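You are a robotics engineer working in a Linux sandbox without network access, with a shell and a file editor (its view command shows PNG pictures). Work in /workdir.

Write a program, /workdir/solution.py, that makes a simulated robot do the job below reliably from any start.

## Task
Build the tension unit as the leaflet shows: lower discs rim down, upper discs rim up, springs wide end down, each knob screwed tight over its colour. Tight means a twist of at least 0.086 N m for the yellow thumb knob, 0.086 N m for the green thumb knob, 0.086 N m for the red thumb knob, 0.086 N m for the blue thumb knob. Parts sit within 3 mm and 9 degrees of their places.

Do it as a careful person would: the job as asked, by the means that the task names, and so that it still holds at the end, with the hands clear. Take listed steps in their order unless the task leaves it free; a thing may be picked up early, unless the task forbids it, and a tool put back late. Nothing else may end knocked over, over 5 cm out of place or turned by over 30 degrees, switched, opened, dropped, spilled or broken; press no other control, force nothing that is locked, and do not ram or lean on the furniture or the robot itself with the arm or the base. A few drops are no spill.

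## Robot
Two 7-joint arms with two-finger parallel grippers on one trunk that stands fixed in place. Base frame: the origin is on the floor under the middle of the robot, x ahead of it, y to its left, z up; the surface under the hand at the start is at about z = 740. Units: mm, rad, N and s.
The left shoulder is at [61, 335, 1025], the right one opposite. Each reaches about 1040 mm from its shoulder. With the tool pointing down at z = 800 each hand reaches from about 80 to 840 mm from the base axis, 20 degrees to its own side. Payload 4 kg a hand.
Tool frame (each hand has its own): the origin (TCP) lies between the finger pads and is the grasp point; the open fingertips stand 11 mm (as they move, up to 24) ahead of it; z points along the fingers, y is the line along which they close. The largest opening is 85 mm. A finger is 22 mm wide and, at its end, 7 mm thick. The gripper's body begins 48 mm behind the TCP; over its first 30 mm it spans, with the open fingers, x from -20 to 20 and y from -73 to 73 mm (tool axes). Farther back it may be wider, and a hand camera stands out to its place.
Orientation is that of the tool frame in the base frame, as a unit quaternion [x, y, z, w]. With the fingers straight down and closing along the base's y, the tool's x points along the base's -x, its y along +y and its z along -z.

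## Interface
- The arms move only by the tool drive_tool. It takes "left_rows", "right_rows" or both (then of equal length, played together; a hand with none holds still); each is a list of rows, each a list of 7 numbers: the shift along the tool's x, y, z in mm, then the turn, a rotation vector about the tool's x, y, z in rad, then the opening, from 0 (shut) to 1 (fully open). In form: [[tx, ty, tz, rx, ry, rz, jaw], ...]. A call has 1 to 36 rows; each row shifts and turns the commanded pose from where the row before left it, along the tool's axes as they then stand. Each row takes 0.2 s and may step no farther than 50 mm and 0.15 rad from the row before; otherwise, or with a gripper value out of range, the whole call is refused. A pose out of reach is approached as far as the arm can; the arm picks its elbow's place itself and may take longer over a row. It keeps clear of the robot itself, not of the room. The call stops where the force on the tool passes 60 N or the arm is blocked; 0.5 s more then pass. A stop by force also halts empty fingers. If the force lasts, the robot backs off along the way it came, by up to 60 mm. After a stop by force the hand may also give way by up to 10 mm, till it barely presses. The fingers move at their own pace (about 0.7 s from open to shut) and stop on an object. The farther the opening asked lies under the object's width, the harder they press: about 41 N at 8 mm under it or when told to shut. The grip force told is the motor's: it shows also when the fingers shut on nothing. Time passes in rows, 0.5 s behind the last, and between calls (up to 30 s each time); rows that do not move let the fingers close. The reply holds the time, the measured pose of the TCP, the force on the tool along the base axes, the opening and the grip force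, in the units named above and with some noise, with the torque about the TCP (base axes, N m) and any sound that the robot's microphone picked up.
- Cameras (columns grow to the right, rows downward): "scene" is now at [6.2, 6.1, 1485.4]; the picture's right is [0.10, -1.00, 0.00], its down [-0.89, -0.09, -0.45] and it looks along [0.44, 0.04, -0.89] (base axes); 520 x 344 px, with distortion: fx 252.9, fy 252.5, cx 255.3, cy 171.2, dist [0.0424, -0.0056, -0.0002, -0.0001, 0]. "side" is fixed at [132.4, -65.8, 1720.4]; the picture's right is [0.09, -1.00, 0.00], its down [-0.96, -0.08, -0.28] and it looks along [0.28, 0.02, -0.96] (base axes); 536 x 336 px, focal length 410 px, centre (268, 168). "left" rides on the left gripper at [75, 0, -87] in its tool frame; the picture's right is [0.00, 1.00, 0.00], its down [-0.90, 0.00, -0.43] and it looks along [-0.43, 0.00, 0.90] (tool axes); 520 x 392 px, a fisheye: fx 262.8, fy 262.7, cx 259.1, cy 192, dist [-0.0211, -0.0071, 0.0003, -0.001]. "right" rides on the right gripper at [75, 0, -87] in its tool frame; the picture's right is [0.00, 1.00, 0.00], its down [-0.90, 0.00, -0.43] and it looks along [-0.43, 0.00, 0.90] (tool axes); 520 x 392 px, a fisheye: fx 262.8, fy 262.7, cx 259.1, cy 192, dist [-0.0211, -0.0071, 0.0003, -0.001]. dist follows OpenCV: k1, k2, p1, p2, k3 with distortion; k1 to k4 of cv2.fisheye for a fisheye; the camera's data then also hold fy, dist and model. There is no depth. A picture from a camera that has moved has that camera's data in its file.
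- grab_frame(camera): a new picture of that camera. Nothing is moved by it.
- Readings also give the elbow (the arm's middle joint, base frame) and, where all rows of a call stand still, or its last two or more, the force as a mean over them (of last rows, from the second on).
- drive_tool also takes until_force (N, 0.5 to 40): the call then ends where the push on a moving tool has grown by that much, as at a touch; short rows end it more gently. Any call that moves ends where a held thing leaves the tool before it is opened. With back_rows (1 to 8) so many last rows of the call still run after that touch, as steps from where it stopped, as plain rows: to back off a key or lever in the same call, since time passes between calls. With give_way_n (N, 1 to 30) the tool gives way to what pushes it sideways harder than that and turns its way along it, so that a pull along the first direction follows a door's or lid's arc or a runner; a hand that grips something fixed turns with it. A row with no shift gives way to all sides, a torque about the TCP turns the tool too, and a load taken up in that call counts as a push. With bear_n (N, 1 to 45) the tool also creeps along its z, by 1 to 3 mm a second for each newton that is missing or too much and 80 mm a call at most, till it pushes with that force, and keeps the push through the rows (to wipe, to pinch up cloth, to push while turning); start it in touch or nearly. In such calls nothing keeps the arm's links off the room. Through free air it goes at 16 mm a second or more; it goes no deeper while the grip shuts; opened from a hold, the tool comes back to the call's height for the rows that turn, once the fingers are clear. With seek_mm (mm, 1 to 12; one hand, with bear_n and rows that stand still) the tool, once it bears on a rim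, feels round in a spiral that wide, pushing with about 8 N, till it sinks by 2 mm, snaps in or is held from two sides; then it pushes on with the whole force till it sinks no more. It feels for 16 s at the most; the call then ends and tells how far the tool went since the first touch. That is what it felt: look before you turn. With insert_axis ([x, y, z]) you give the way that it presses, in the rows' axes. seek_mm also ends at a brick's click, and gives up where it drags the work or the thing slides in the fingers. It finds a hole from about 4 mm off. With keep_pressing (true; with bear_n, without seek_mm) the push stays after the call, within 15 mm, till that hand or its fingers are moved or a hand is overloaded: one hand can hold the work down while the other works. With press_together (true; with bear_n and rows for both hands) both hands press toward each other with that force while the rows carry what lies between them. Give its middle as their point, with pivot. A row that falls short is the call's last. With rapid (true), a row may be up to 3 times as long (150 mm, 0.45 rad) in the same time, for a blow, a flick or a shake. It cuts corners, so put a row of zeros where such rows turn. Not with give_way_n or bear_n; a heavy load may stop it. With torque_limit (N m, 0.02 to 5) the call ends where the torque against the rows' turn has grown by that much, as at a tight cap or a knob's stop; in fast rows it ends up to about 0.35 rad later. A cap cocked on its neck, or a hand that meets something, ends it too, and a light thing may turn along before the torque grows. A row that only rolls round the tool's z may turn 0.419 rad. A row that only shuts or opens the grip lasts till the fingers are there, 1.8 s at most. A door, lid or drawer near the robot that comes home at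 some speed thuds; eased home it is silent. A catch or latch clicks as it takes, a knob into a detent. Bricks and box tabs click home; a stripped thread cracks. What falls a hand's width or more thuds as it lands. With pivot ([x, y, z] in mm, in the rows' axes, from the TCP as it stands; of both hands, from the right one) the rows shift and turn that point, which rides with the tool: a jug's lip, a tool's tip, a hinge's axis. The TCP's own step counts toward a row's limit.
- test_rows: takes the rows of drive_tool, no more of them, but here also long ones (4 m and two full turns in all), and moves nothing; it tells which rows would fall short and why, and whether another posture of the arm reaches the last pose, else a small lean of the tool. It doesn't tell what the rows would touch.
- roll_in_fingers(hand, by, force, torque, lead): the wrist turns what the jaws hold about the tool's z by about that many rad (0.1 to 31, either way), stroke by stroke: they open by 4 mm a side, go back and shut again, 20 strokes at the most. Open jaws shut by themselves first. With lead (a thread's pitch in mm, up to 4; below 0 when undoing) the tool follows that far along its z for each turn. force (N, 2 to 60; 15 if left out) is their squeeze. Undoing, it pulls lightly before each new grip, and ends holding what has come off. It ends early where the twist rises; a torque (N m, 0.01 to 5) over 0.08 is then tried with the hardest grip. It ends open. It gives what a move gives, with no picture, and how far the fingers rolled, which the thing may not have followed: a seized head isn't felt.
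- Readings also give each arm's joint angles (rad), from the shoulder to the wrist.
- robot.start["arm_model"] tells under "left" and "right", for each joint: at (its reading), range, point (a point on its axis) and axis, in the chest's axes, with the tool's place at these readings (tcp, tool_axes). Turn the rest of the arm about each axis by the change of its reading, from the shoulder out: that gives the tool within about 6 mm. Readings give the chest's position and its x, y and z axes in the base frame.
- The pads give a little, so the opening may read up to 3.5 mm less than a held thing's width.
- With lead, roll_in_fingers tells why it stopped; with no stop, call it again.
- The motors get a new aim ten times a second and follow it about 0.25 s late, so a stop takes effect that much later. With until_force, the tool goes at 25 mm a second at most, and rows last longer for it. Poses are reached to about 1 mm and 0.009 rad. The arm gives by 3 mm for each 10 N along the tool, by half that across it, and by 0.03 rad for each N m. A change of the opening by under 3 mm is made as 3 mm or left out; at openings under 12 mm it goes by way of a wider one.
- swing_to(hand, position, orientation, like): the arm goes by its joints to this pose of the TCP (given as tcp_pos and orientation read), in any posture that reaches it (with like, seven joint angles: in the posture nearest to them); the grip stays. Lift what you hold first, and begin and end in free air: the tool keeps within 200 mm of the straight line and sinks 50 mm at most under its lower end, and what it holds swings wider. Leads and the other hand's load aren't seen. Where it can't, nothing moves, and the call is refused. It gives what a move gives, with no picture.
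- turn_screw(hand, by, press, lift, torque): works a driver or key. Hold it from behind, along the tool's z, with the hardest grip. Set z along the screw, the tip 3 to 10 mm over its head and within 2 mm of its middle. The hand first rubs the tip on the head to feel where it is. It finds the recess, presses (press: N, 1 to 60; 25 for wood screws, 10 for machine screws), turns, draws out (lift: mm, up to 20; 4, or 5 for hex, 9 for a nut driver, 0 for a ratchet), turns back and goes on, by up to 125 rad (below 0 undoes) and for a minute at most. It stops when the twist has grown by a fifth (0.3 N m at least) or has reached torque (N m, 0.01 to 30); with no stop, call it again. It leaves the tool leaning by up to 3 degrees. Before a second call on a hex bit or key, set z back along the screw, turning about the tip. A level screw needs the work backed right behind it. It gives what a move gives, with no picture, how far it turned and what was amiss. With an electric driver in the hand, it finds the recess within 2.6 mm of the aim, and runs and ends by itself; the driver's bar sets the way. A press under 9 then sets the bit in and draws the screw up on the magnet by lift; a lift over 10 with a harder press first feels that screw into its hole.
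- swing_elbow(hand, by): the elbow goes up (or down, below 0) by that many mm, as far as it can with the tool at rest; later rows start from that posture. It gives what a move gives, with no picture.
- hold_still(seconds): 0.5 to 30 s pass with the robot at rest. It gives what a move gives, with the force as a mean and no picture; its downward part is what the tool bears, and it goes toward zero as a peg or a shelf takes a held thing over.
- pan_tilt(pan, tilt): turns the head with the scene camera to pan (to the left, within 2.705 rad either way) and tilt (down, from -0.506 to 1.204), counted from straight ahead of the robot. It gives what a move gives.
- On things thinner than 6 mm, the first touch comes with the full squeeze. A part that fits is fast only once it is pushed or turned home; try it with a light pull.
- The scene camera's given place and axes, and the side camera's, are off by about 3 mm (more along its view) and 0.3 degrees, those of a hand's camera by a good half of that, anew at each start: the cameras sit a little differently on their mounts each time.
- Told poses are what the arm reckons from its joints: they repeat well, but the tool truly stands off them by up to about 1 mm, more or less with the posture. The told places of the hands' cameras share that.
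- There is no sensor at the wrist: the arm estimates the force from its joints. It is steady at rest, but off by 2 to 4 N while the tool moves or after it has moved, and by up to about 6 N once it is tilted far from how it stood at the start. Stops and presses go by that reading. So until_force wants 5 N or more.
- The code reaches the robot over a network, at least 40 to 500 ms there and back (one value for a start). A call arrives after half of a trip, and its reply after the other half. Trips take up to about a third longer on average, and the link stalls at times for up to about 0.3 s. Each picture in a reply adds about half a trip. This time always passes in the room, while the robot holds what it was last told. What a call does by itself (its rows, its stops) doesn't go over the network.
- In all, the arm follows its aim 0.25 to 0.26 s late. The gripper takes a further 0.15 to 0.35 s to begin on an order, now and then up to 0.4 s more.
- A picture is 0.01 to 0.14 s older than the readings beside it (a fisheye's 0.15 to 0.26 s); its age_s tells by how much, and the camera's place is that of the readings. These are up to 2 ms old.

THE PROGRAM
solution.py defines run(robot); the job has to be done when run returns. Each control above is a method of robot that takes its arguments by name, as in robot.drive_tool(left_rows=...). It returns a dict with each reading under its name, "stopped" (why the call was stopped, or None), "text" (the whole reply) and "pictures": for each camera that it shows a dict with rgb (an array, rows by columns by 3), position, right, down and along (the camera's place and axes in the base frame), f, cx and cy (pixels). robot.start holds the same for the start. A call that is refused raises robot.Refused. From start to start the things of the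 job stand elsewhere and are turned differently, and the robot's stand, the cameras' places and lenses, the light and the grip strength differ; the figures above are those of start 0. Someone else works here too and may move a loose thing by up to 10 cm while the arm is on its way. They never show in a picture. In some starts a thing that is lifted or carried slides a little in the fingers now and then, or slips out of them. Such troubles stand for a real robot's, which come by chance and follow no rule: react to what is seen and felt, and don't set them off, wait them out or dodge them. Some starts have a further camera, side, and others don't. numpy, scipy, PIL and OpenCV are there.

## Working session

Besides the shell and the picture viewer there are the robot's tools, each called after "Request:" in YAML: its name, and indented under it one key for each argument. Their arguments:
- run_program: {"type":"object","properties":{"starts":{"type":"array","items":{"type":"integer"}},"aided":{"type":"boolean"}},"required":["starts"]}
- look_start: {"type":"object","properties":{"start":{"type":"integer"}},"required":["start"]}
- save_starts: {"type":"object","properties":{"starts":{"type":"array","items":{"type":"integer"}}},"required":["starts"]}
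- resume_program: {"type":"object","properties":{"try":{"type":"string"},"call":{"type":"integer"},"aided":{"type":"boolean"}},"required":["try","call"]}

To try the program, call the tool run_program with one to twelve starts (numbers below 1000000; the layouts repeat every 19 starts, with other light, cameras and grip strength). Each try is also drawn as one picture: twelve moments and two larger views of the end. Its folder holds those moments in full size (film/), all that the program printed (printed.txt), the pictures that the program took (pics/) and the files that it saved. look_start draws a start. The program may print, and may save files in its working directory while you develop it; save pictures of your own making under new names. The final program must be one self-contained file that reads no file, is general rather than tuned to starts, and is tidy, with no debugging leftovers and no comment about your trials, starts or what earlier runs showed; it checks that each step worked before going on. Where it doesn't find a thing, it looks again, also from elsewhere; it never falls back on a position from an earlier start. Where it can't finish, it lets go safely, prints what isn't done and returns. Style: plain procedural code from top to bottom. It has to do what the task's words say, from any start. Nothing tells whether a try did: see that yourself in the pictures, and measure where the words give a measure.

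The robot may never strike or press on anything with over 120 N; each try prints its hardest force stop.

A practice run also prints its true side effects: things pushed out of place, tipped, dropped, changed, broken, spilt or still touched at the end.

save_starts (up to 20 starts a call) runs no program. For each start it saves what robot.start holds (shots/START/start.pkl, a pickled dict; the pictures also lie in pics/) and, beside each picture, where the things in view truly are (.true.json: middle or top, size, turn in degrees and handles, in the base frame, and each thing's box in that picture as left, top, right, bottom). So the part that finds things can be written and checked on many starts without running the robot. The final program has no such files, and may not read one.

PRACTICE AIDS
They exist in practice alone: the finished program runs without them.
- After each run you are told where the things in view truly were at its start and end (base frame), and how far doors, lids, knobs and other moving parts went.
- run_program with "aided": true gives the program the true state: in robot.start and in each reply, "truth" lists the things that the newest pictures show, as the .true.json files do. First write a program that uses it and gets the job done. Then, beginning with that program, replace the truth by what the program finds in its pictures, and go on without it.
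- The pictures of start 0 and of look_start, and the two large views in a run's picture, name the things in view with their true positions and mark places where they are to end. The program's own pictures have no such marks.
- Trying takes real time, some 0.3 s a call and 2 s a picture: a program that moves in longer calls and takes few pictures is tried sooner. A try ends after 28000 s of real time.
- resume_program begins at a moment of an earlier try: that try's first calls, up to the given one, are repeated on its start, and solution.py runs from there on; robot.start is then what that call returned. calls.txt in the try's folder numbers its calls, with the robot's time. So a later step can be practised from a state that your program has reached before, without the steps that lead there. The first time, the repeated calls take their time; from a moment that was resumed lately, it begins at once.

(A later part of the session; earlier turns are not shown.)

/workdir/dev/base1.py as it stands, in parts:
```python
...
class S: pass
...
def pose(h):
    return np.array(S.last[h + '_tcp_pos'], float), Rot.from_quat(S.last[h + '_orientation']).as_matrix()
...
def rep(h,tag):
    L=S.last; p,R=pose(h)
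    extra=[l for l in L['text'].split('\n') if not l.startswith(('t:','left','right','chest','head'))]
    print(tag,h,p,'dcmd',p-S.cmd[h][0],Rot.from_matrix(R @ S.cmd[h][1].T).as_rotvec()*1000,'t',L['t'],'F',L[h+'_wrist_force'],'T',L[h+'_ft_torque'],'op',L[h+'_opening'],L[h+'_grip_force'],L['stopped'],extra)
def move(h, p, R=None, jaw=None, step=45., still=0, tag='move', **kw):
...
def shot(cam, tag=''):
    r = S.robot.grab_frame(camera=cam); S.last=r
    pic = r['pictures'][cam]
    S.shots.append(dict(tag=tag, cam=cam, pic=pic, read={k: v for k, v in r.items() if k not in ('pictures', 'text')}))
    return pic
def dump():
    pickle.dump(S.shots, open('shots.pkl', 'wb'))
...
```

View /workdir/v/b.png

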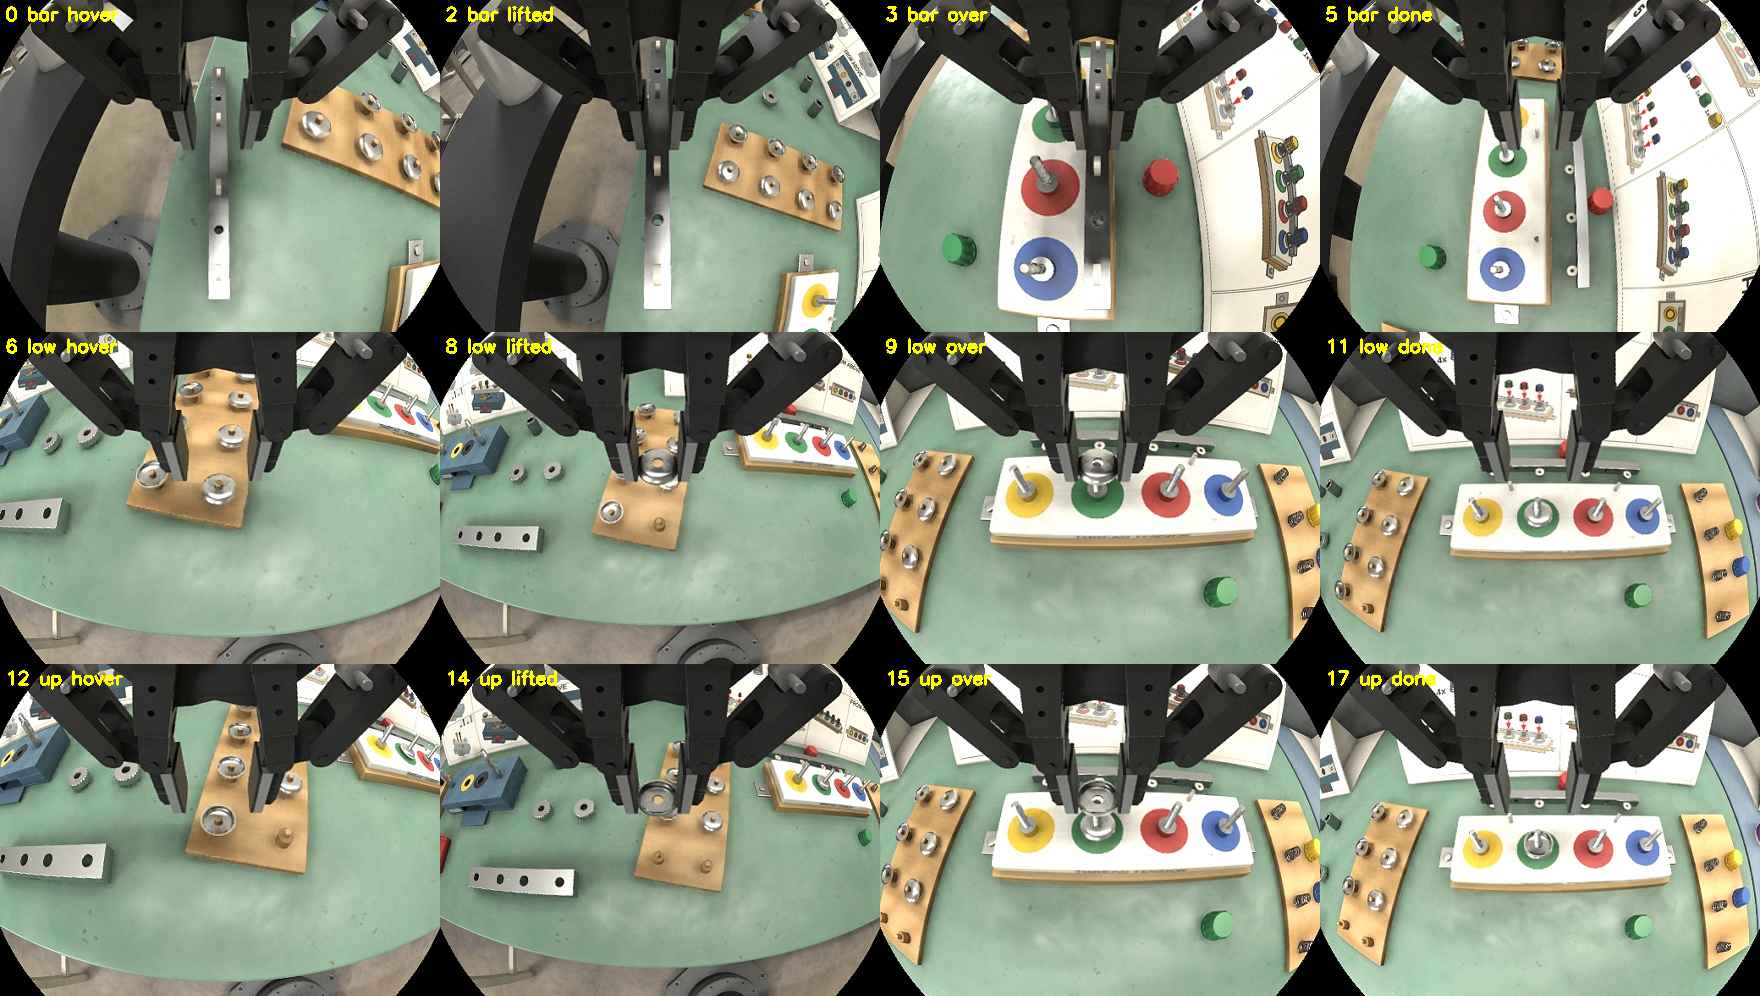

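View /workdir/v/a.png

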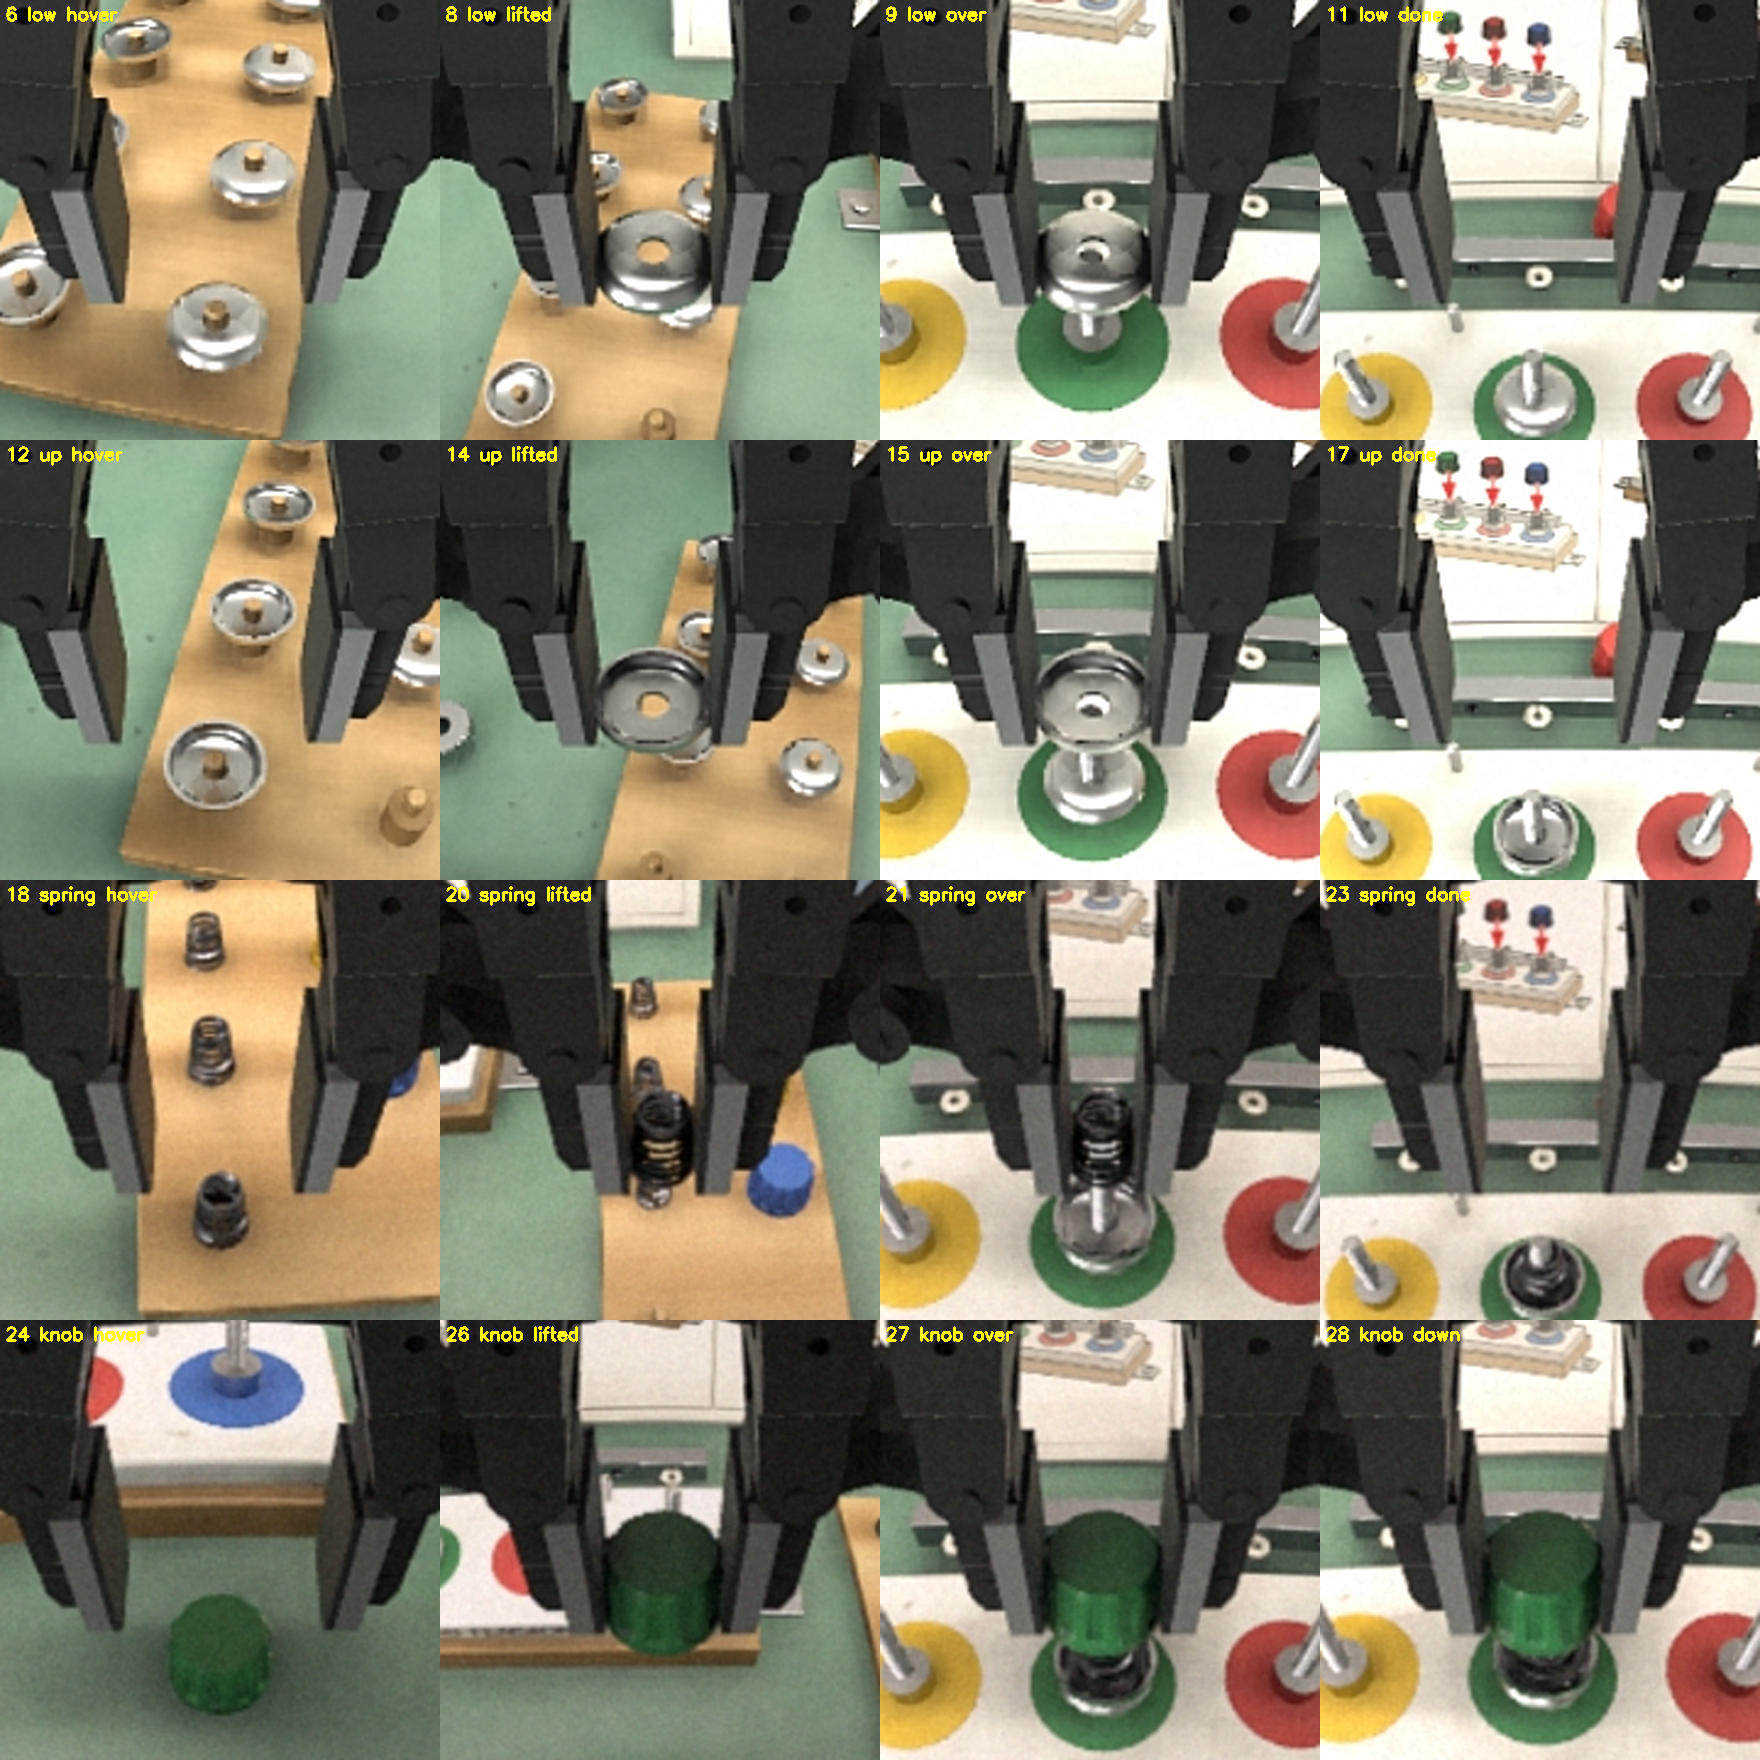

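```bash
cd /workdir; grep -n "grab_frame" runs/009_start0/calls.txt; head -30 runs/009_start0/calls.txt | cut -c1-200; grep -v trim runs/009_start0/printed.txt | cut -c1-220 | head -120
```

```text
61:61 78.6 s grab_frame
120:120 152.4 s grab_frame
175:175 223.8 s grab_frame
243:243 313.3 s grab_frame
1 2.2 s drive_tool
2 3.8 s drive_tool
3 7.1 s drive_tool
4 8.2 s drive_tool
5 9.4 s drive_tool
6 10.6 s drive_tool
7 11.6 s drive_tool
8 13.3 s drive_tool
9 14.6 s drive_tool
10 15.8 s drive_tool
11 17.9 s drive_tool
12 19.0 s drive_tool
13 19.8 s drive_tool
14 20.9 s drive_tool
15 22.8 s drive_tool
16 23.6 s drive_tool
17 24.7 s drive_tool
18 26.6 s drive_tool
19 27.4 s drive_tool
20 28.5 s drive_tool
21 30.4 s drive_tool
22 31.4 s drive_tool
23 32.5 s drive_tool
24 34.4 s drive_tool
25 35.2 s drive_tool
26 36.3 s drive_tool
27 38.1 s drive_tool
28 39.0 s drive_tool
29 40.0 s drive_tool
30 41.9 s drive_tool
move right [ 400.5 -419.5 1050. ] dcmd [0.5 0.5 0. ] [ 0. -2.  0.] t 2.2 F [0.2, -0.8, 0.5] T [0.05, 0.0, 0.0] op 85.1 0.1 None []
move left [447.3 107.4 860.2] dcmd [ 0.6 -0.8  0.2] [0. 0. 0.] t 3.8 F [0.5, 0.6, 1.3] T [0.14, -0.16, -0.13] op 85.1 0.1 None []
move left [335.4 172.  860. ] dcmd [ 0.3 -0.6  0. ] [-2.82 -0.23 -2.04] t 7.1 F [1.3, 1.3, -0.1] T [-0.04, 0.08, 0.1] op 26.4 0.0 None []
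move left [335.8 171.9 780.9] dcmd [ 0.7 -0.7 -0.1] [-0.23  2.82 -4.86] t 8.2 F [3.1, 0.6, -1.9] T [-0.04, 0.43, -0.01] op 26.4 0.0 None []
move left [334.8 172.3 766. ] dcmd [-0.3 -0.3  0. ] [-1.52  1.3  -4.86] t 9.4 F [1.3, 0.1, -0.5] T [0.13, 0.05, 0.12] op 26.4 0.1 None []
grip left [335.  172.9 766. ] dcmd [ 0.22 -0.1   0.08] [ 0.22  0.87 -0.35] t 13.3 F [1.4, 2.2, 0.1] T [-0.11, 0.16, -0.01] op 12.0 41.0 None []
move left [335.1 172.  786.7] dcmd [ 0.  -0.6  0.7] [ 1.74 -0.42 -0.35] t 14.6 F [1.8, -0.6, -0.5] T [0.14, 0.25, 0.04] op 12.0 40.5 None []
move left [335.2 172.9 860.1] dcmd [0.1 0.3 0.1] [ 0.22  0.87 -0.35] t 15.8 F [0.9, 0.4, -1.4] T [0.16, 0.04, 0.04] op 12.0 40.8 None []
move left [546.2 -11.  859.9] dcmd [-0.02 -0.68 -0.1 ] [0.   2.83 2.83] t 17.9 F [1.4, 1.1, -0.3] T [-0.03, 0.14, 0.01] op 12.0 41.0 None []
move left [546.7 -10.6 812.2] dcmd [ 0.48 -0.28  0.2 ] [-2.83  0.    1.41] t 19.0 F [1.9, -0.6, -1.4] T [0.39, 0.08, 0.0] op 12.0 41.0 None []
PROBE bar (0, 0) start [-0.02 -0.08] end [-0.02  0.02 -5.9 ] F [1.9, -0.2, 0.2] stop False
PROBE bar (0, 0.8) start [-0.02  0.12] end [-0.12  0.62 -6.  ] F [1.3, 0.0, -1.6] stop False
PROBE bar (0, -0.8) start [ 0.58 -0.98] end [ 0.28 -0.28 -6.3 ] F [1.6, 3.2, -0.9] stop False
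PROBE bar (0, 1.3) start [0.08 0.72] end [ 0.08  0.82 -5.7 ] F [1.8, 0.2, 1.1] stop False
PROBE bar (0, -1.3) start [ 0.18 -1.08] end [ 0.48 -1.58  0.1 ] F [1.7, -1.6, 1.2] stop True
PROBE bar (0, 2) start [-0.12  2.12] end [-0.42  0.92 -6.6 ] F [1.6, -2.3, 1.8] stop False
PROBE bar (0, -2) start [-0.12 -2.38] end [-0.02 -2.18  0.3 ] F [1.6, -0.1, 0.5] stop True
PROBE bar (0.8, 0) start [0.58 0.62] end [-0.22  0.32 -6.1 ] F [2.6, -0.5, -0.9] stop False
PROBE bar (-0.8, 0) start [-0.82  0.32] end [-0.82  0.42 -6.3 ] F [2.5, 1.4, 1.1] stop False
PROBE bar (1.3, 0) start [0.98 0.52] end [ 0.28  0.12 -6.3 ] F [0.1, 1.3, 0.5] stop False
PROBE bar (-1.3, 0) start [-1.72  0.52] end [-0.92  0.42 -5.5 ] F [3.6, 0.0, 0.4] stop False
PROBE bar (2, 0) start [1.48 0.02] end [1.58 0.22 0.3 ] F [0.1, 1.2, 2.1] stop True
PROBE bar (-2, 0) start [-1.72 -0.08] end [-0.92  0.32 -5.3 ] F [5.1, 0.9, 2.0] stop False
move left [546.4  -9.6 810.3] dcmd [ 0.18  0.72 -0.2 ] [-1.42  1.41  0.  ] t 70.9 F [1.3, 0.3, -2.5] T [0.07, 0.26, -0.03] op 12.0 40.9 None []
insert left [546.4 -10.5 794. ] dcmd [ 0.18 -0.18  1.  ] [-2.27  0.   -3.67] t 80.5 F [0.7, 1.9, 2.1] T [-0.06, 0.1, 0.06] op 12.0 40.6 None []
grip left [546.1 -10.4 792.6] dcmd [-0.12 -0.08 -0.4 ] [-5.09 -0.   -3.67] t 82.0 F [0.5, 0.0, 1.0] T [0.12, -0.05, 0.05] op 19.9 0.0 None []
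move left [546.3 -10.  860. ] dcmd [0.08 0.32 0.  ] [-5.09 -0.   -3.67] t 83.5 F [1.5, 1.0, 0.1] T [-0.11, 0.01, 0.02] op 19.9 0.0 None []
move left [546.4 -10.1 859.6] dcmd [ 0.18  0.22 -0.4 ] [-2.27  0.   -3.67] t 84.3 F [1.5, 0.9, 0.3] T [-0.08, 0.01, 0.02] op 19.9 0.0 None []
move left [406.7 208.5 859.6] dcmd [ 0.5  0.3 -0.4] [-6. -8. -4.] t 87.4 F [0.2, -0.2, 1.3] T [0.17, -0.1, 0.12] op 35.9 0.0 None []
move left [407.3 207.9 788.1] dcmd [ 1.1 -0.3 -0.9] [-4. -4. -2.] t 88.5 F [2.2, 0.9, 0.9] T [0.09, 0.3, 0.16] op 35.9 0.1 None []
move left [407.1 208.1 773.4] dcmd [ 0.9 -0.1 -0.6] [-4. -6. -2.] t 89.7 F [2.3, 1.1, -0.9] T [-0.08, 0.29, 0.06] op 35.9 0.1 None []
grip left [406.4 208.4 774.1] dcmd [ 1.32  0.6  -0.46] [-1.2  -2.   -4.41] t 95.5 F [1.6, 0.1, 0.6] T [0.2, 0.19, 0.27] op 24.3 41.4 None []
move left [407.2 208.9 793.3] dcmd [ 1.   0.7 -0.7] [-1.2  -2.   -4.41] t 96.6 F [1.8, 0.4, -0.7] T [0.02, 0.21, 0.05] op 24.3 40.8 None []
move left [407.  208.5 859.4] dcmd [ 0.8  0.3 -0.6] [-1.2  -2.   -4.41] t 97.8 F [1.1, -0.7, -0.4] T [0.21, 0.07, 0.0] op 24.3 40.7 None []
move left [517.8  15.  859.3] dcmd [ 0.18 -0.28 -0.7 ] [-1.2  -2.   -4.41] t 99.6 F [1.7, -0.2, -1.9] T [-0.02, 0.13, 0.02] op 24.3 41.0 None []
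move left [518.   15.5 823.5] dcmd [ 0.38  0.22 -0.5 ] [-1.2  -2.   -4.41] t 100.7 F [1.1, -0.2, 0.6] T [0.13, 0.0, 0.05] op 24.3 40.6 None []
PROBE low (0, 0) start [0.48 0.02] end [ 0.18  0.32 -0.2 ] F [0.6, 0.7, 1.2] stop True
PROBE low (0, 0.8) start [0.08 0.32] end [ 0.18  0.82 -5.2 ] F [1.8, 0.6, 0.2] stop False
PROBE low (0, -0.8) start [ 0.08 -0.68] end [ 0.28 -0.68  0.6 ] F [2.1, 0.6, 0.7] stop True
PROBE low (0, 1.3) start [0.18 1.32] end [-0.12  1.32 -6.4 ] F [0.8, 1.3, -0.7] stop False
PROBE low (0, -1.3) start [ 0.08 -1.88] end [ 0.58 -1.88  0.6 ] F [2.2, -0.4, 0.7] stop True
PROBE low (0, 2) start [-0.42  2.12] end [-0.92  1.12 -5.6 ] F [1.7, -3.5, 1.3] stop False
PROBE low (0, -2) start [-0.42 -1.98] end [-0.82 -1.98  0.6 ] F [0.6, 0.2, 0.4] stop True
PROBE low (0.8, 0) start [1.28 0.92] end [ 0.38  0.72 -5.6 ] F [-0.2, -1.2, 0.9] stop False
PROBE low (-0.8, 0) start [-0.92  0.22] end [-0.92  0.42 -5.4 ] F [2.8, 2.1, 1.2] stop False
PROBE low (1.3, 0) start [1.38 0.12] end [ 1.48 -0.08  0.7 ] F [2.4, -0.1, 0.2] stop True
PROBE low (-1.3, 0) start [-1.52  0.52] end [-0.92  0.62 -6.2 ] F [1.9, 0.4, 0.2] stop False
PROBE low (2, 0) start [2.18 0.32] end [2.18 0.02 0.8 ] F [1.3, -0.4, 0.8] stop True
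PROBE low (-2, 0) start [-2.62  0.62] end [-2.52  0.52  0.7 ] F [1.1, 0.4, 0.8] stop True
move left [517.2  14.8 821.7] dcmd [-0.42 -0.48  0.2 ] [0. 0. 0.] t 151.2 F [-0.4, 0.3, 0.5] T [0.16, -0.14, 0.07] op 24.3 40.8 None []
insert left [517.7  16.1 793. ] dcmd [0.08 0.82 0.  ] [0. 0. 0.] t 155.2 F [3.4, 0.6, 1.7] T [0.02, 0.43, 0.11] op 24.3 41.0 None []
grip left [517.7  16.1 793.2] dcmd [0.08 0.82 0.2 ] [-0. -2.  0.] t 156.7 F [3.3, 0.6, 1.7] T [0.01, 0.42, 0.11] op 34.0 0.1 None []
move left [518.7  15.8 860.7] dcmd [1.08 0.52 0.7 ] [-0. -2.  0.] t 158.1 F [3.8, 1.0, 1.1] T [0.16, 0.49, 0.18] op 34.0 0.0 None []
move left [518.5  15.7 860.2] dcmd [0.88 0.42 0.2 ] [0. 0. 0.] t 159.0 F [3.8, 0.9, 1.2] T [0.18, 0.49, 0.19] op 34.0 0.1 None []
move left [415.8 257.6 860.5] dcmd [-0.5  0.5  0.5] [-2. -4. -2.] t 161.0 F [2.6, -0.5, 0.2] T [0.11, 0.24, 0.11] op 36.9 0.1 None []
move left [416.  257.5 792.4] dcmd [-0.3  0.4  0.4] [ 0.  2. -2.] t 162.1 F [2.4, 1.1, -0.2] T [0.0, 0.4, 0.22] op 36.9 0.0 None []
move left [416.8 257.4 777.2] dcmd [0.5 0.3 0.2] [ 0.  0. -2.] t 163.4 F [1.3, -0.1, 0.6] T [0.23, 0.2, 0.0] op 36.9 0.1 None []
grip left [416.4 257.4 777.3] dcmd [0.5  0.54 0.46] [0.  0.  2.8] t 165.9 F [1.3, 0.6, 0.8] T [0.3, 0.09, 0.13] op 24.3 41.0 None []
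move left [416.1 256.9 797.2] dcmd [-0.2 -0.2  0.2] [0.  0.  2.8] t 167.2 F [2.0, 0.7, -1.2] T [0.1, 0.22, 0.14] op 24.3 40.9 None []
move left [416.1 257.8 860. ] dcmd [-0.2  0.7  0. ] [0.  0.  2.8] t 168.4 F [1.6, 0.9, -0.5] T [0.08, 0.19, -0.04] op 24.3 40.9 None []
move left [517.5  17.  859.9] dcmd [-0.12  1.72 -0.1 ] [0.  0.  2.8] t 171.0 F [1.7, -0.5, 0.2] T [0.15, 0.09, 0.08] op 24.3 41.2 None []
move left [517.8  16.1 827.8] dcmd [0.18 0.82 0.8 ] [0.  0.  4.8] t 172.7 F [1.0, 1.4, -0.5] T [-0.1, 0.12, 0.13] op 24.3 41.0 None []
PROBE up (0, 0) start [0.38 0.22] end [ 0.28  0.42 -5.4 ] F [1.6, 0.9, 0.3] stop False
PROBE up (0, 0.8) start [0.18 1.62] end [ 0.28  1.02 -5.2 ] F [1.1, 0.1, -1.3] stop False
PROBE up (0, -0.8) start [ 0.38 -0.28] end [ 0.18  0.12 -5.5 ] F [2.4, 0.7, 2.0] stop False
PROBE up (0, 1.3) start [-0.22  2.02] end [ 0.08  1.32 -4.4 ] F [0.0, -4.1, 2.1] stop False
PROBE up (0, -1.3) start [ 0.08 -0.98] end [ 0.18 -0.98  0.6 ] F [4.1, 1.3, -0.2] stop True
PROBE up (0, 2) start [-0.02  2.22] end [0.08 2.02 0.8 ] F [3.0, 1.4, 0.8] stop True
PROBE up (0, -2) start [ 0.18 -2.08] end [-0.02 -2.18  0.7 ] F [2.0, 1.0, 1.2] stop True
PROBE up (0.8, 0) start [0.68 0.42] end [ 0.58  0.32 -0.2 ] F [0.9, -0.6, -0.6] stop True
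PROBE up (-0.8, 0) start [-0.42  0.32] end [-0.32  0.12 -5.9 ] F [1.9, 0.7, 0.0] stop False
PROBE up (1.3, 0) start [1.58 0.52] end [1.78 0.62 0.9 ] F [1.7, -0.4, 1.5] stop True
PROBE up (-1.3, 0) start [-1.12 -0.78] end [-1.02 -0.78  0.6 ] F [1.9, 0.4, 0.3] stop True
PROBE up (2, 0) start [1.48 0.22] end [1.58 0.12 0.6 ] F [1.4, 0.3, -1.2] stop True
PROBE up (-2, 0) start [-1.52  0.22] end [-1.72 -0.08  0.7 ] F [0.4, 0.6, 0.3] stop True
move left [517.5  15.6 824.4] dcmd [-0.12  0.32 -0.1 ] [ 0. -2.  2.] t 223.6 F [1.2, 0.2, -0.2] T [-0.03, 0.16, 0.08] op 23.9 40.9 None []
insert left [516.8  16.1 801.3] dcmd [-0.82  0.82  0.3 ] [0. 0. 0.] t 226.1 F [1.1, 0.7, 0.1] T [0.03, 0.17, 0.13] op 23.9 40.3 None []
grip left [516.8  16.1 801.2] dcmd [-0.82  0.82  0.2 ] [0. 0. 0.] t 227.6 F [1.0, 0.8, 0.1] T [0.04, 0.19, 0.14] op 33.6 0.2 None []
move left [516.6  16.3 860.6] dcmd [-1.02  1.02  0.6 ] [ 0. -2.  2.] t 228.9 F [1.2, -0.6, 0.0] T [0.42, 0.2, 0.12] op 33.6 0.0 None []
move left [ 400.2  401.  1000.3] dcmd [0.2 1.  0.3] [ 0. -2.  4.] t 232.1 F [2.7, -0.6, 2.3] T [0.22, 0.36, 0.03] op 33.6 0.1 None []
move right [ 400.1 -420.9  860.1] dcmd [ 0.1 -0.9  0.1] [ 0. -2.  0.] t 234.5 F [-0.1, -1.8, 0.0] T [0.1, -0.18, 0.01] op 85.1 0.0 None []
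move right [ 392.7 -196.6  859.8] dcmd [ 0.7 -0.6 -0.2] [-8. -2. -6.] t 236.2 F [0.3, -2.2, 0.8] T [0.18, -0.05, 0.08] op 28.3 0.0 None []
move right [ 391.4 -196.7  788.2] dcmd [-0.6 -0.7  0.2] [-4.  0. -2.] t 237.2 F [-0.4, -2.3, 2.4] T [0.17, -0.08, 0.06] op 28.3 0.1 None []
move right [ 392.7 -197.1  773.1] dcmd [ 0.7 -1.1  0.1] [-4. -2. -4.] t 238.5 F [-0.8, -1.9, 0.4] T [0.19, -0.17, 0.04] op 28.3 0.0 None []
grip right [ 391.7 -195.8  772.8] dcmd [ 0.5  -0.44 -0.2 ] [-3.99  2.    3.61] t 245.7 F [-0.1, -2.7, -0.2] T [0.32, -0.09, -0.03] op 14.4 41.4 None []
move right [ 392.5 -196.9  793.2] dcmd [ 0.5 -0.9  0.2] [-1.99  2.    3.6 ] t 246.9 F [-0.5, -1.8, -2.0] T [0.17, -0.11, -0.09] op 14.4 41.0 None []
move right [ 392.3 -196.1  860.1] dcmd [ 0.3 -0.1  0.1] [-3.99  2.    3.61] t 248.2 F [-1.5, -2.8, 1.1] T [0.39, -0.28, -0.08] op 14.4 41.3 None []
move right [517.   15.5 859.7] dcmd [-0.08 -0.5  -0.3 ] [-3.99 -0.    1.61] t 250.1 F [0.2, -1.7, 0.6] T [0.12, -0.02, 0.09] op 14.4 40.9 None []
move right [517.3  15.5 834.3] dcmd [ 0.22 -0.5   0.3 ] [-3.99 -2.    1.61] t 250.9 F [-1.2, -1.8, 0.2] T [0.21, -0.26, 0.12] op 14.4 40.8 None []
PROBE spring (0, 0) start [ 0.22 -0.8 ] end [ 0.52 -1.   -5.7 ] F [0.8, -1.2, 1.5] stop False
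PROBE spring (0, 0.8) start [ 0.12 -0.3 ] end [ 0.42 -0.2  -5.3 ] F [-0.8, -2.5, 0.9] stop False
PROBE spring (0, -0.8) start [-0.08 -1.1 ] end [-0.08 -1.6  -5.4 ] F [-0.9, -1.9, 2.2] stop False
PROBE spring (0, 1.3) start [-1.08  0.7 ] end [-0.78  0.8  -6.6 ] F [0.2, 0.4, 0.3] stop False
PROBE spring (0, -1.3) start [-0.38 -1.8 ] end [-0.48 -1.7  -6.  ] F [-1.3, -1.4, 0.2] stop False
PROBE spring (0, 2) start [-0.68  1.5 ] end [-0.18  1.6  -5.9 ] F [-1.5, -2.4, 1.5] stop False
PROBE spring (0, -2) start [-0.48 -2.4 ] end [-0.28 -1.8  -5.5 ] F [1.7, -2.4, 2.1] stop False
PROBE spring (0.8, 0) start [-0.58 -0.4 ] end [ 0.32 -0.5  -5.7 ] F [0.0, -2.5, 0.7] stop False
PROBE spring (-0.8, 0) start [-1.08 -0.5 ] end [-1.98 -0.5  -5.  ] F [0.7, -3.4, 2.4] stop False
PROBE spring (1.3, 0) start [ 0.02 -0.4 ] end [ 0.42 -0.3  -5.4 ] F [2.5, -2.9, 0.4] stop False
PROBE spring (-1.3, 0) start [-2.58 -0.4 ] end [-2.38 -0.3  -5.  ] F [-0.1, -1.5, 2.3] stop False
PROBE spring (2, 0) start [ 0.52 -0.2 ] end [ 0.92 -0.4  -5.5 ] F [-0.4, -1.9, 2.4] stop False
PROBE spring (-2, 0) start [-3.48 -0.1 ] end [-2.98 -0.1  -4.3 ] F [2.7, 0.0, 2.4] stop False
PROBE spring (0, 3) start [-1.48  2.3 ] end [-1.18  2.3  -5.1 ] F [0.2, -3.6, 2.6] stop False
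PROBE spring (0, -3) start [-1.48 -3.3 ] end [-1.58 -1.6  -4.3 ] F [-0.2, 0.7, 2.0] stop False
move right [515.2  16.3 832.6] dcmd [-1.88  0.3   1.1 ] [-3.99 -0.    1.61] t 311.0 F [0.9, -2.2, 1.0] T [0.27, 0.03, 0.03] op 14.4 40.6 None []
insert right [515.8  15.9 807.8] dcmd [-1.28 -0.1   0.8 ] [ 1.22 -0.    3.51] t 315.6 F [0.1, -0.5, 0.0] T [0.0, -0.02, 0.09] op 14.4 40.7 None []
grip right [515.3  15.8 807.8] dcmd [-1.78 -0.2   0.8 ] [ 1.22 -0.    3.51] t 317.1 F [-0.5, -2.5, 1.0] T [0.2, -0.09, 0.08] op 23.9 0.0 None []
move right [515.4  15.9 861.2] dcmd [-1.68 -0.1   1.2 ] [ 1.22 -0.    3.51] t 318.4 F [-1.1, -2.0, -0.2] T [0.22, -0.23, 0.01] op 23.9 0.0 None []
move right [515.5  15.9 860.6] dcmd [-1.58 -0.1   0.6 ] [ 1.22 -0.    3.51] t 319.3 F [-0.9, -1.8, -0.2] T [0.21, -0.19, 0.01] op 23.9 0.0 None []
move right [437.9 -83.4 860.4] dcmd [-2.1 -0.4  0.4] [4. 2. 4.] t 320.7 F [-0.3, -0.9, 1.0] T [-0.04, -0.15, 0.02] op 40.1 0.0 None []
move right [437.6 -83.5 781.7] dcmd [-2.4 -0.5  1.2] [ 0. -2.  2.] t 321.9 F [1.3, -2.0, 1.1] T [0.3, 0.07, 0.02] op 40.1 0.0 None []
move right [438.2 -83.6 766. ] dcmd [-1.8 -0.6  0.5] [ 2. -2.  2.] t 323.2 F [0.8, -1.2, -0.6] T [0.1, 0.08, 0.14] op 40.1 0.2 None []
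grip right [440.2 -83.1 765.4] dcmd [-1.72 -0.5   1.02] [ 1.99 -2.79 -4.4 ] t 333.6 F [-0.6, -1.6, -0.8] T [0.07, -0.3, 0.15] op 24.3 40.4 None []
move right [438.7 -83.5 786.6] dcmd [-1.3 -0.5  1.1] [ 1.99 -2.79 -4.4 ] t 334.9 F [1.6, -1.3, 0.6] T [0.03, 0.25, -0.03] op 24.3 40.8 None []
move right [437.6 -83.8 860.7] dcmd [-2.4 -0.8  0.7] [ 1.99 -2.79 -4.4 ] t 336.1 F [0.8, -2.8, -0.4] T [0.32, 0.0, 0.05] op 24.3 40.6 None []
move right [515.3  16.6 860.5] dcmd [-1.78  0.6   0.5 ] [-0.01 -2.79 -4.4 ] t 337.6 F [1.2, -1.1, 0.0] T [0.04, 0.06, 0.12] op 24.3 40.3 None []
move right [515.   15.7 835.4] dcmd [-2.08 -0.3   0.9 ] [-0.01 -2.79 -4.4 ] t 338.4 F [0.6, -1.8, 0.8] T [0.11, 0.05, 0.06] op 24.3 41.1 None []
PROBE knob (0, 0) start [-1.98 -0.4 ] end [-0.58  0.2  -1.  ] F [-0.1, -2.0, 2.3] stop True
PROBE knob (0, 0.8) start [-0.48  0.7 ] end [-0.98  0.7  -1.1 ] F [-0.9, -1.1, 1.1] stop True
PROBE knob (0, -0.8) start [ 0.22 -1.6 ] end [-0.58 -0.3   1.3 ] F [-1.5, -2.1, 0.6] stop True
```

```bash
cd /workdir; cat > dev/e7.py <<'E'
def run(robot):
    S.robot=robot; S.last=robot.hold_still(seconds=.5)
    for h in ('left','right'): S.cmd[h]=pose(h); S.jaw[h]=0 if S.last[h+'_grip_force']>20 else S.last[h+'_opening']/85
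    h='left' if S.jaw['left']==0 else 'right'
    p,R=pose(h); w=S.last[h+'_opening']
    if h=='right': xy=np.array([517.08,16.]); zt=804.5+1.5+24
    elif w<15: xy=np.array([546.3,-10.3]); zt=808
    else: xy=np.array([517.4,16.]); zt=p[2]-2
    for o in [(0,0),(2,0),(0,2.5),(-2.5,1),(2.5,-2.5),(-1,-3.5),(1.2,1.2)]:
        move(h,[*pose(h)[0][:2],zt+3],tag='up'); move(h,[*(xy+o),zt+1],still=1,tag='over'); a=pose(h)[0]; t=S.last['t']
        S.last=robot.drive_tool(**{h+'_rows':[[0,0,0,0,0,0,0]]*2},bear_n=8,seek_mm=5); rep(h,'   seek'); S.cmd[h]=pose(h)[0],S.cmd[h][1]
        print('SEEK',a-[*xy,zt],'->',pose(h)[0]-[*xy,zt],S.last['t']-t)
    move(h,[*pose(h)[0][:2],zt+8],tag='up',still=2); shot(h,'end'); dump()
E
cat dev/base1.py dev/e7.py > solution.py
```

```text
(no output)
```

Request:
resume_program:
  try: "009_start0"
  call: 120

```text
start 0: the program ran to its end; ended at 213 s after 24 calls; force stops 0; side effects: tu lower0 is still touched; picture: runs/010_start0/film.png
truly, at the start (base frame, mm): eyelet bar middle [335.0, 173.0, 750.0], turned -81.0 degrees; tension disc middle [406.0, 208.0, 758.0], turned 78.0 degrees; tension disc middle [416.0, 257.0, 761.0], turned 78.0 degrees; tension spring middle [392.0, -196.0, 757.0], turned -87.0 degrees; tension disc middle [457.0, 198.0, 758.0], turned 78.0 degrees; tension disc middle [467.0, 246.0, 761.0], turned 78.0 degrees; tension spring middle [444.0, -194.0, 757.0], turned -87.0 degrees; tension disc middle [508.0, 187.0, 758.0], turned 78.0 degrees; tension disc middle [518.0, 236.0, 761.0], turned 78.0 degrees; tension spring middle [496.0, -191.0, 757.0], turned -87.0 degrees; tension disc middle [559.0, 177.0, 758.0], turned 78.0 degrees; tension disc middle [569.0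, 226.0, 761.0], turned 78.0 degrees; tension spring middle [548.0, -189.0, 757.0], turned -87.0 degrees; yellow thumb knob middle [498.0, -241.0, 757.0], turned -87.0 degrees; green thumb knob middle [440.0, -83.0, 749.0], turned -175.0 degrees; red thumb knob middle [595.0, -21.0, 749.0], turned -179.0 degrees
truly, at the end (base frame, mm): eyelet bar middle [546.0, -10.0, 778.0], turned -90.0 degrees; tension disc middle [517.0, 16.0, 811.0], turned 74.0 degrees; tension disc middle [416.0, 257.0, 761.0], turned 78.0 degrees; tension spring middle [392.0, -196.0, 757.0], turned -87.0 degrees; tension disc middle [457.0, 198.0, 758.0], turned 78.0 degrees; tension disc middle [467.0, 247.0, 761.0], turned 78.0 degrees; tension spring middle [444.0, -194.0, 757.0], turned -87.0 degrees; tension disc middle [508.0, 187.0, 758.0], turned 78.0 degrees; tension disc middle [518.0, 236.0, 761.0], turned 78.0 degrees; tension spring middle [496.0, -191.0, 757.0], turned -87.0 degrees; tension disc middle [559.0, 177.0, 758.0], turned 78.0 degrees; tension disc middle [569.0, 226.0, 761.0], turned 78.0 degrees; tension spring middle [548.0, -189.0, 757.0], turned -87.0 degrees; yellow thumb knob middle [498.0, -241.0, 757.0], turned -87.0 degrees; green thumb knob middle [440.0, -83.0, 749.0], turned -175.0 degrees; red thumb knob middle [595.0, -21.0, 749.0], turned -179.0 degrees
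517.4  16.9 821.7] dcmd [ 0.5  0.3 -0.2] [-1.99  8.   -0.  ] t 185.4 F [1.1, 0.5, 1.1] T [0.09, 0.03, 0.16] op 23.9 40.9 None []
over left [520.3  13.4 819.7] dcmd [ 0.4 -0.1 -0.2] [-1.99  6.   -2.  ] t 186.5 F [1.2, 1.7, 2.1] T [-0.17, 0.11, 0.19] op 23.9 40.2 None []
   seek left [517.6  16.4 792.2] dcmd [ -2.3   2.9 -27.7] [2.01 6.   0.  ] t 195.3 F [1.7, 0.2, 1.0] T [0.14, 0.26, 0.07] op 23.9 40.6 stopped in row 2 (left hand): it sank and bears again, or is held from two sides; the commanded pose is now the measured one ['the left tool went since the first touch: [-3.0, 3.2, -27.3]', 'stopped in row 2 (left hand): it sank and bears again, or is held from two sides; the commanded pose is now the measured one']
SEEK [ 2.9 -2.6  0.8] -> [  0.2   0.4 -26.7] 8.800000000000011
up left [518.   15.8 822.1] dcmd [ 0.4 -0.6  0.2] [ 2.01  6.   -2.  ] t 196.2 F [2.1, -1.2, -0.5] T [0.54, 0.26, 0.24] op 23.9 40.2 None []
over left [517.4  12.1 819.8] dcmd [ 1.  -0.4 -0.1] [ 2.01  6.   -2.  ] t 197.2 F [1.0, 0.5, -0.4] T [0.16, 0.08, 0.2] op 23.9 40.8 None []
   seek left [517.2  16.8 792.1] dcmd [  0.8   4.3 -27.8] [0.01 6.   0.  ] t 203.6 F [2.0, 0.5, 1.6] T [0.21, 0.17, 0.17] op 23.9 40.6 stopped in row 2 (left hand): it sank and bears again, or is held from two sides; the commanded pose is now the measured one ['the left tool went since the first touch: [-0.6, 4.7, -27.3]', 'stopped in row 2 (left hand): it sank and bears again, or is held from two sides; the commanded pose is now the measured one']
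SEEK [ 0.  -3.9  0.9] -> [ -0.2   0.8 -26.8] 6.400000000000006
up left [517.3  17.6 821.9] dcmd [0.1 0.8 0. ] [0.01 6.   0.  ] t 204.5 F [3.1, -1.0, -1.3] T [0.34, 0.34, 0.02] op 23.9 40.6 None []
over left [518.6  17.  819.9] dcmd [ 0.  -0.2  0. ] [0.01 8.   0.  ] t 205.6 F [2.1, 0.1, -0.6] T [0.13, 0.41, 0.12] op 23.9 40.3 None []
   seek left [517.5  15.8 792.1] dcmd [ -1.1  -1.4 -27.8] [2.01 6.   0.  ] t 211.2 F [1.6, -1.0, 1.0] T [0.29, 0.24, 0.16] op 23.9 40.8 stopped in row 2 (left hand): it sank and bears again, or is held from two sides; the commanded pose is now the measured one ['the left tool went since the first touch: [-1.4, -0.6, -27.2]', 'stopped in row 2 (left hand): it sank and bears again, or is held from two sides; the commanded pose is now the measured one']
SEEK [1.2 1.  1. ] -> [  0.1  -0.2 -26.8] 5.599999999999994
up left [518.   15.7 827.1] dcmd [ 0.5 -0.1  0.2] [ 0.  2. -0.] t 212.5 F [1.1, 0.2, 0.6] T [0.17, 0.1, 0.04] op 23.9 41.3 None []
```

```bash
cd /workdir; grep SEEK runs/010_start0/printed.txt
```

```text
SEEK [ 1.3 -0.8  0.7] -> [ -0.1   0.6 -26.7] 6.099999999999994
SEEK [1.9 0.6 0.8] -> [ -0.7  -0.2 -26.7] 6.300000000000011
SEEK [0.7 1.7 1.2] -> [ -0.3   0.6 -26.7] 5.900000000000006
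SEEK [-2.2  1.3  1.4] -> [ -0.5   0.6 -26.7] 4.799999999999983
SEEK [ 2.9 -2.6  0.8] -> [  0.2   0.4 -26.7] 8.800000000000011
SEEK [ 0.  -3.9  0.9] -> [ -0.2   0.8 -26.8] 6.400000000000006
SEEK [1.2 1.  1. ] -> [  0.1  -0.2 -26.8] 5.599999999999994
```

Request:
resume_program:
  try: "009_start0"
  call: 61

```text
start 0: the program ran to its end; ended at 168 s after 24 calls; force stops 0; side effects: tu guide is still touched; picture: runs/011_start0/film.png
truly, at the start (base frame, mm): eyelet bar middle [335.0, 173.0, 750.0], turned -81.0 degrees; tension disc middle [406.0, 208.0, 758.0], turned 78.0 degrees; tension disc middle [416.0, 257.0, 761.0], turned 78.0 degrees; tension spring middle [392.0, -196.0, 757.0], turned -87.0 degrees; tension disc middle [457.0, 198.0, 758.0], turned 78.0 degrees; tension disc middle [467.0, 246.0, 761.0], turned 78.0 degrees; tension spring middle [444.0, -194.0, 757.0], turned -87.0 degrees; tension disc middle [508.0, 187.0, 758.0], turned 78.0 degrees; tension disc middle [518.0, 236.0, 761.0], turned 78.0 degrees; tension spring middle [496.0, -191.0, 757.0], turned -87.0 degrees; tension disc middle [559.0, 177.0, 758.0], turned 78.0 degrees; tension disc middle [569.0, 226.0, 761.0], turned 78.0 degrees; tension spring middle [548.0, -189.0, 757.0], turned -87.0 degrees; yellow thumb knob middle [498.0, -241.0, 757.0], turned -87.0 degrees; green thumb knob middle [440.0, -83.0, 749.0], turned -175.0 degrees; red thumb knob middle [595.0, -21.0, 749.0], turned -179.0 degrees
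truly, at the end (base frame, mm): eyelet bar middle [554.0, -13.0, 798.0], turned -75.0 degrees; tension disc middle [406.0, 208.0, 758.0], turned 78.0 degrees; tension disc middle [416.0, 257.0, 761.0], turned 78.0 degrees; tension spring middle [392.0, -196.0, 757.0], turned -87.0 degrees; tension disc middle [457.0, 198.0, 758.0], turned 78.0 degrees; tension disc middle [467.0, 246.0, 761.0], turned 78.0 degrees; tension spring middle [444.0, -194.0, 757.0], turned -87.0 degrees; tension disc middle [508.0, 187.0, 758.0], turned 78.0 degrees; tension disc middle [518.0, 236.0, 761.0], turned 78.0 degrees; tension spring middle [496.0, -191.0, 757.0], turned -87.0 degrees; tension disc middle [559.0, 177.0, 758.0], turned 78.0 degrees; tension disc middle [569.0, 226.0, 761.0], turned 78.0 degrees; tension spring middle [548.0, -189.0, 757.0], turned -87.0 degrees; yellow thumb knob middle [498.0, -241.0, 757.0], turned -87.0 degrees; green thumb knob middle [440.0, -83.0, 749.0], turned -175.0 degrees; red thumb knob middle [595.0, -21.0, 749.0], turned -179.0 degrees
8, 5.1, -14.0]', 'stopped in row 2 (left hand): it sank and bears again, or is held from two sides; the commanded pose is now the measured one']
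SEEK [-1.6 -0.2  1.4] -> [  0.6   4.9 -14.6] 7.900000000000006
up left [547.8  -5.9 811.4] dcmd [ 0.9 -0.5  0.4] [ 43.24  29.79 156.15] t 132.1 F [1.0, 0.5, -1.7] T [0.14, 0.13, 0.0] op 12.0 41.2 None []
over left [550.7 -13.3 808.8] dcmd [ 1.9 -0.5 -0.2] [ 43.24  29.79 156.15] t 133.2 F [1.1, 1.5, -1.0] T [-0.23, 0.11, 0.05] op 12.0 40.9 None []
   seek left [550.8 -14.3 799.9] dcmd [ 2.  -1.5 -9.1] [152.31  29.79 166.06] t 137.9 F [1.9, 0.1, 1.1] T [-0.01, 0.22, 0.23] op 12.0 40.9 stopped in row 2 (left hand): it sank and bears again, or is held from two sides; the commanded pose is now the measured one ['the left tool went since the first touch: [-0.2, -0.5, -6.8]', 'stopped in row 2 (left hand): it sank and bears again, or is held from two sides; the commanded pose is now the measured one']
SEEK [ 4.4 -3.   0.8] -> [ 4.5 -4.  -8.1] 4.700000000000017
up left [551.  -15.7 810.4] dcmd [ 0.2 -1.4 -0.6] [152.36  29.78 163.24] t 138.7 F [1.4, -0.2, 1.0] T [0.16, 0.12, 0.13] op 12.0 40.9 None []
over left [546.  -16.1 809.4] dcmd [ 0.7 -2.3  0.4] [152.36  29.78 163.24] t 139.8 F [0.8, -0.7, 0.8] T [0.17, 0.03, 0.1] op 12.0 41.3 None []
   seek left [549.6 -12.4 793.2] dcmd [  4.3   1.4 -15.8] [ 25.95  21.29 192.9 ] t 146.3 F [1.3, 0.1, 0.8] T [0.21, 0.06, 0.17] op 12.0 40.4 stopped in row 2 (left hand): it sank and bears again, or is held from two sides; the commanded pose is now the measured one ['the left tool went since the first touch: [2.1, 2.6, -7.7]', 'stopped in row 2 (left hand): it sank and bears again, or is held from two sides; the commanded pose is now the measured one']
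SEEK [-0.3 -5.8  1.4] -> [  3.3  -2.1 -14.8] 6.5
up left [550.3 -12.6 810.7] dcmd [ 0.7 -0.2 -0.3] [ 27.39  19.89 192.92] t 147.2 F [1.6, 0.4, -0.9] T [0.17, 0.18, 0.13] op 12.0 41.2 None []
over left [547.8 -10.  809.5] dcmd [ 0.3 -0.9  0.5] [ 27.39  19.89 192.92] t 148.2 F [1.5, 1.2, -1.7] T [0.04, 0.29, 0.12] op 12.0 40.7 None []
   seek left [552.6 -12.7 792.8] dcmd [  5.1  -3.6 -16.2] [ 21.19  22.9  238.44] t 166.5 F [-3.5, 2.6, 6.9] T [0.02, 0.31, 0.3] op 12.0 41.6 None ['the left tool went since the first touch: [4.3, -2.4, -0.3]']
SEEK [1.5 0.3 1.5] -> [  6.3  -2.4 -15.2] 18.30000000000001
up left [554.1 -13.5 812.3] dcmd [ 1.5 -0.8 -3.7] [ 26.97  20.1  231.33] t 167.8 F [1.6, 0.8, -0.7] T [0.03, 0.06, 0.23] op 12.0 40.9 None []
```

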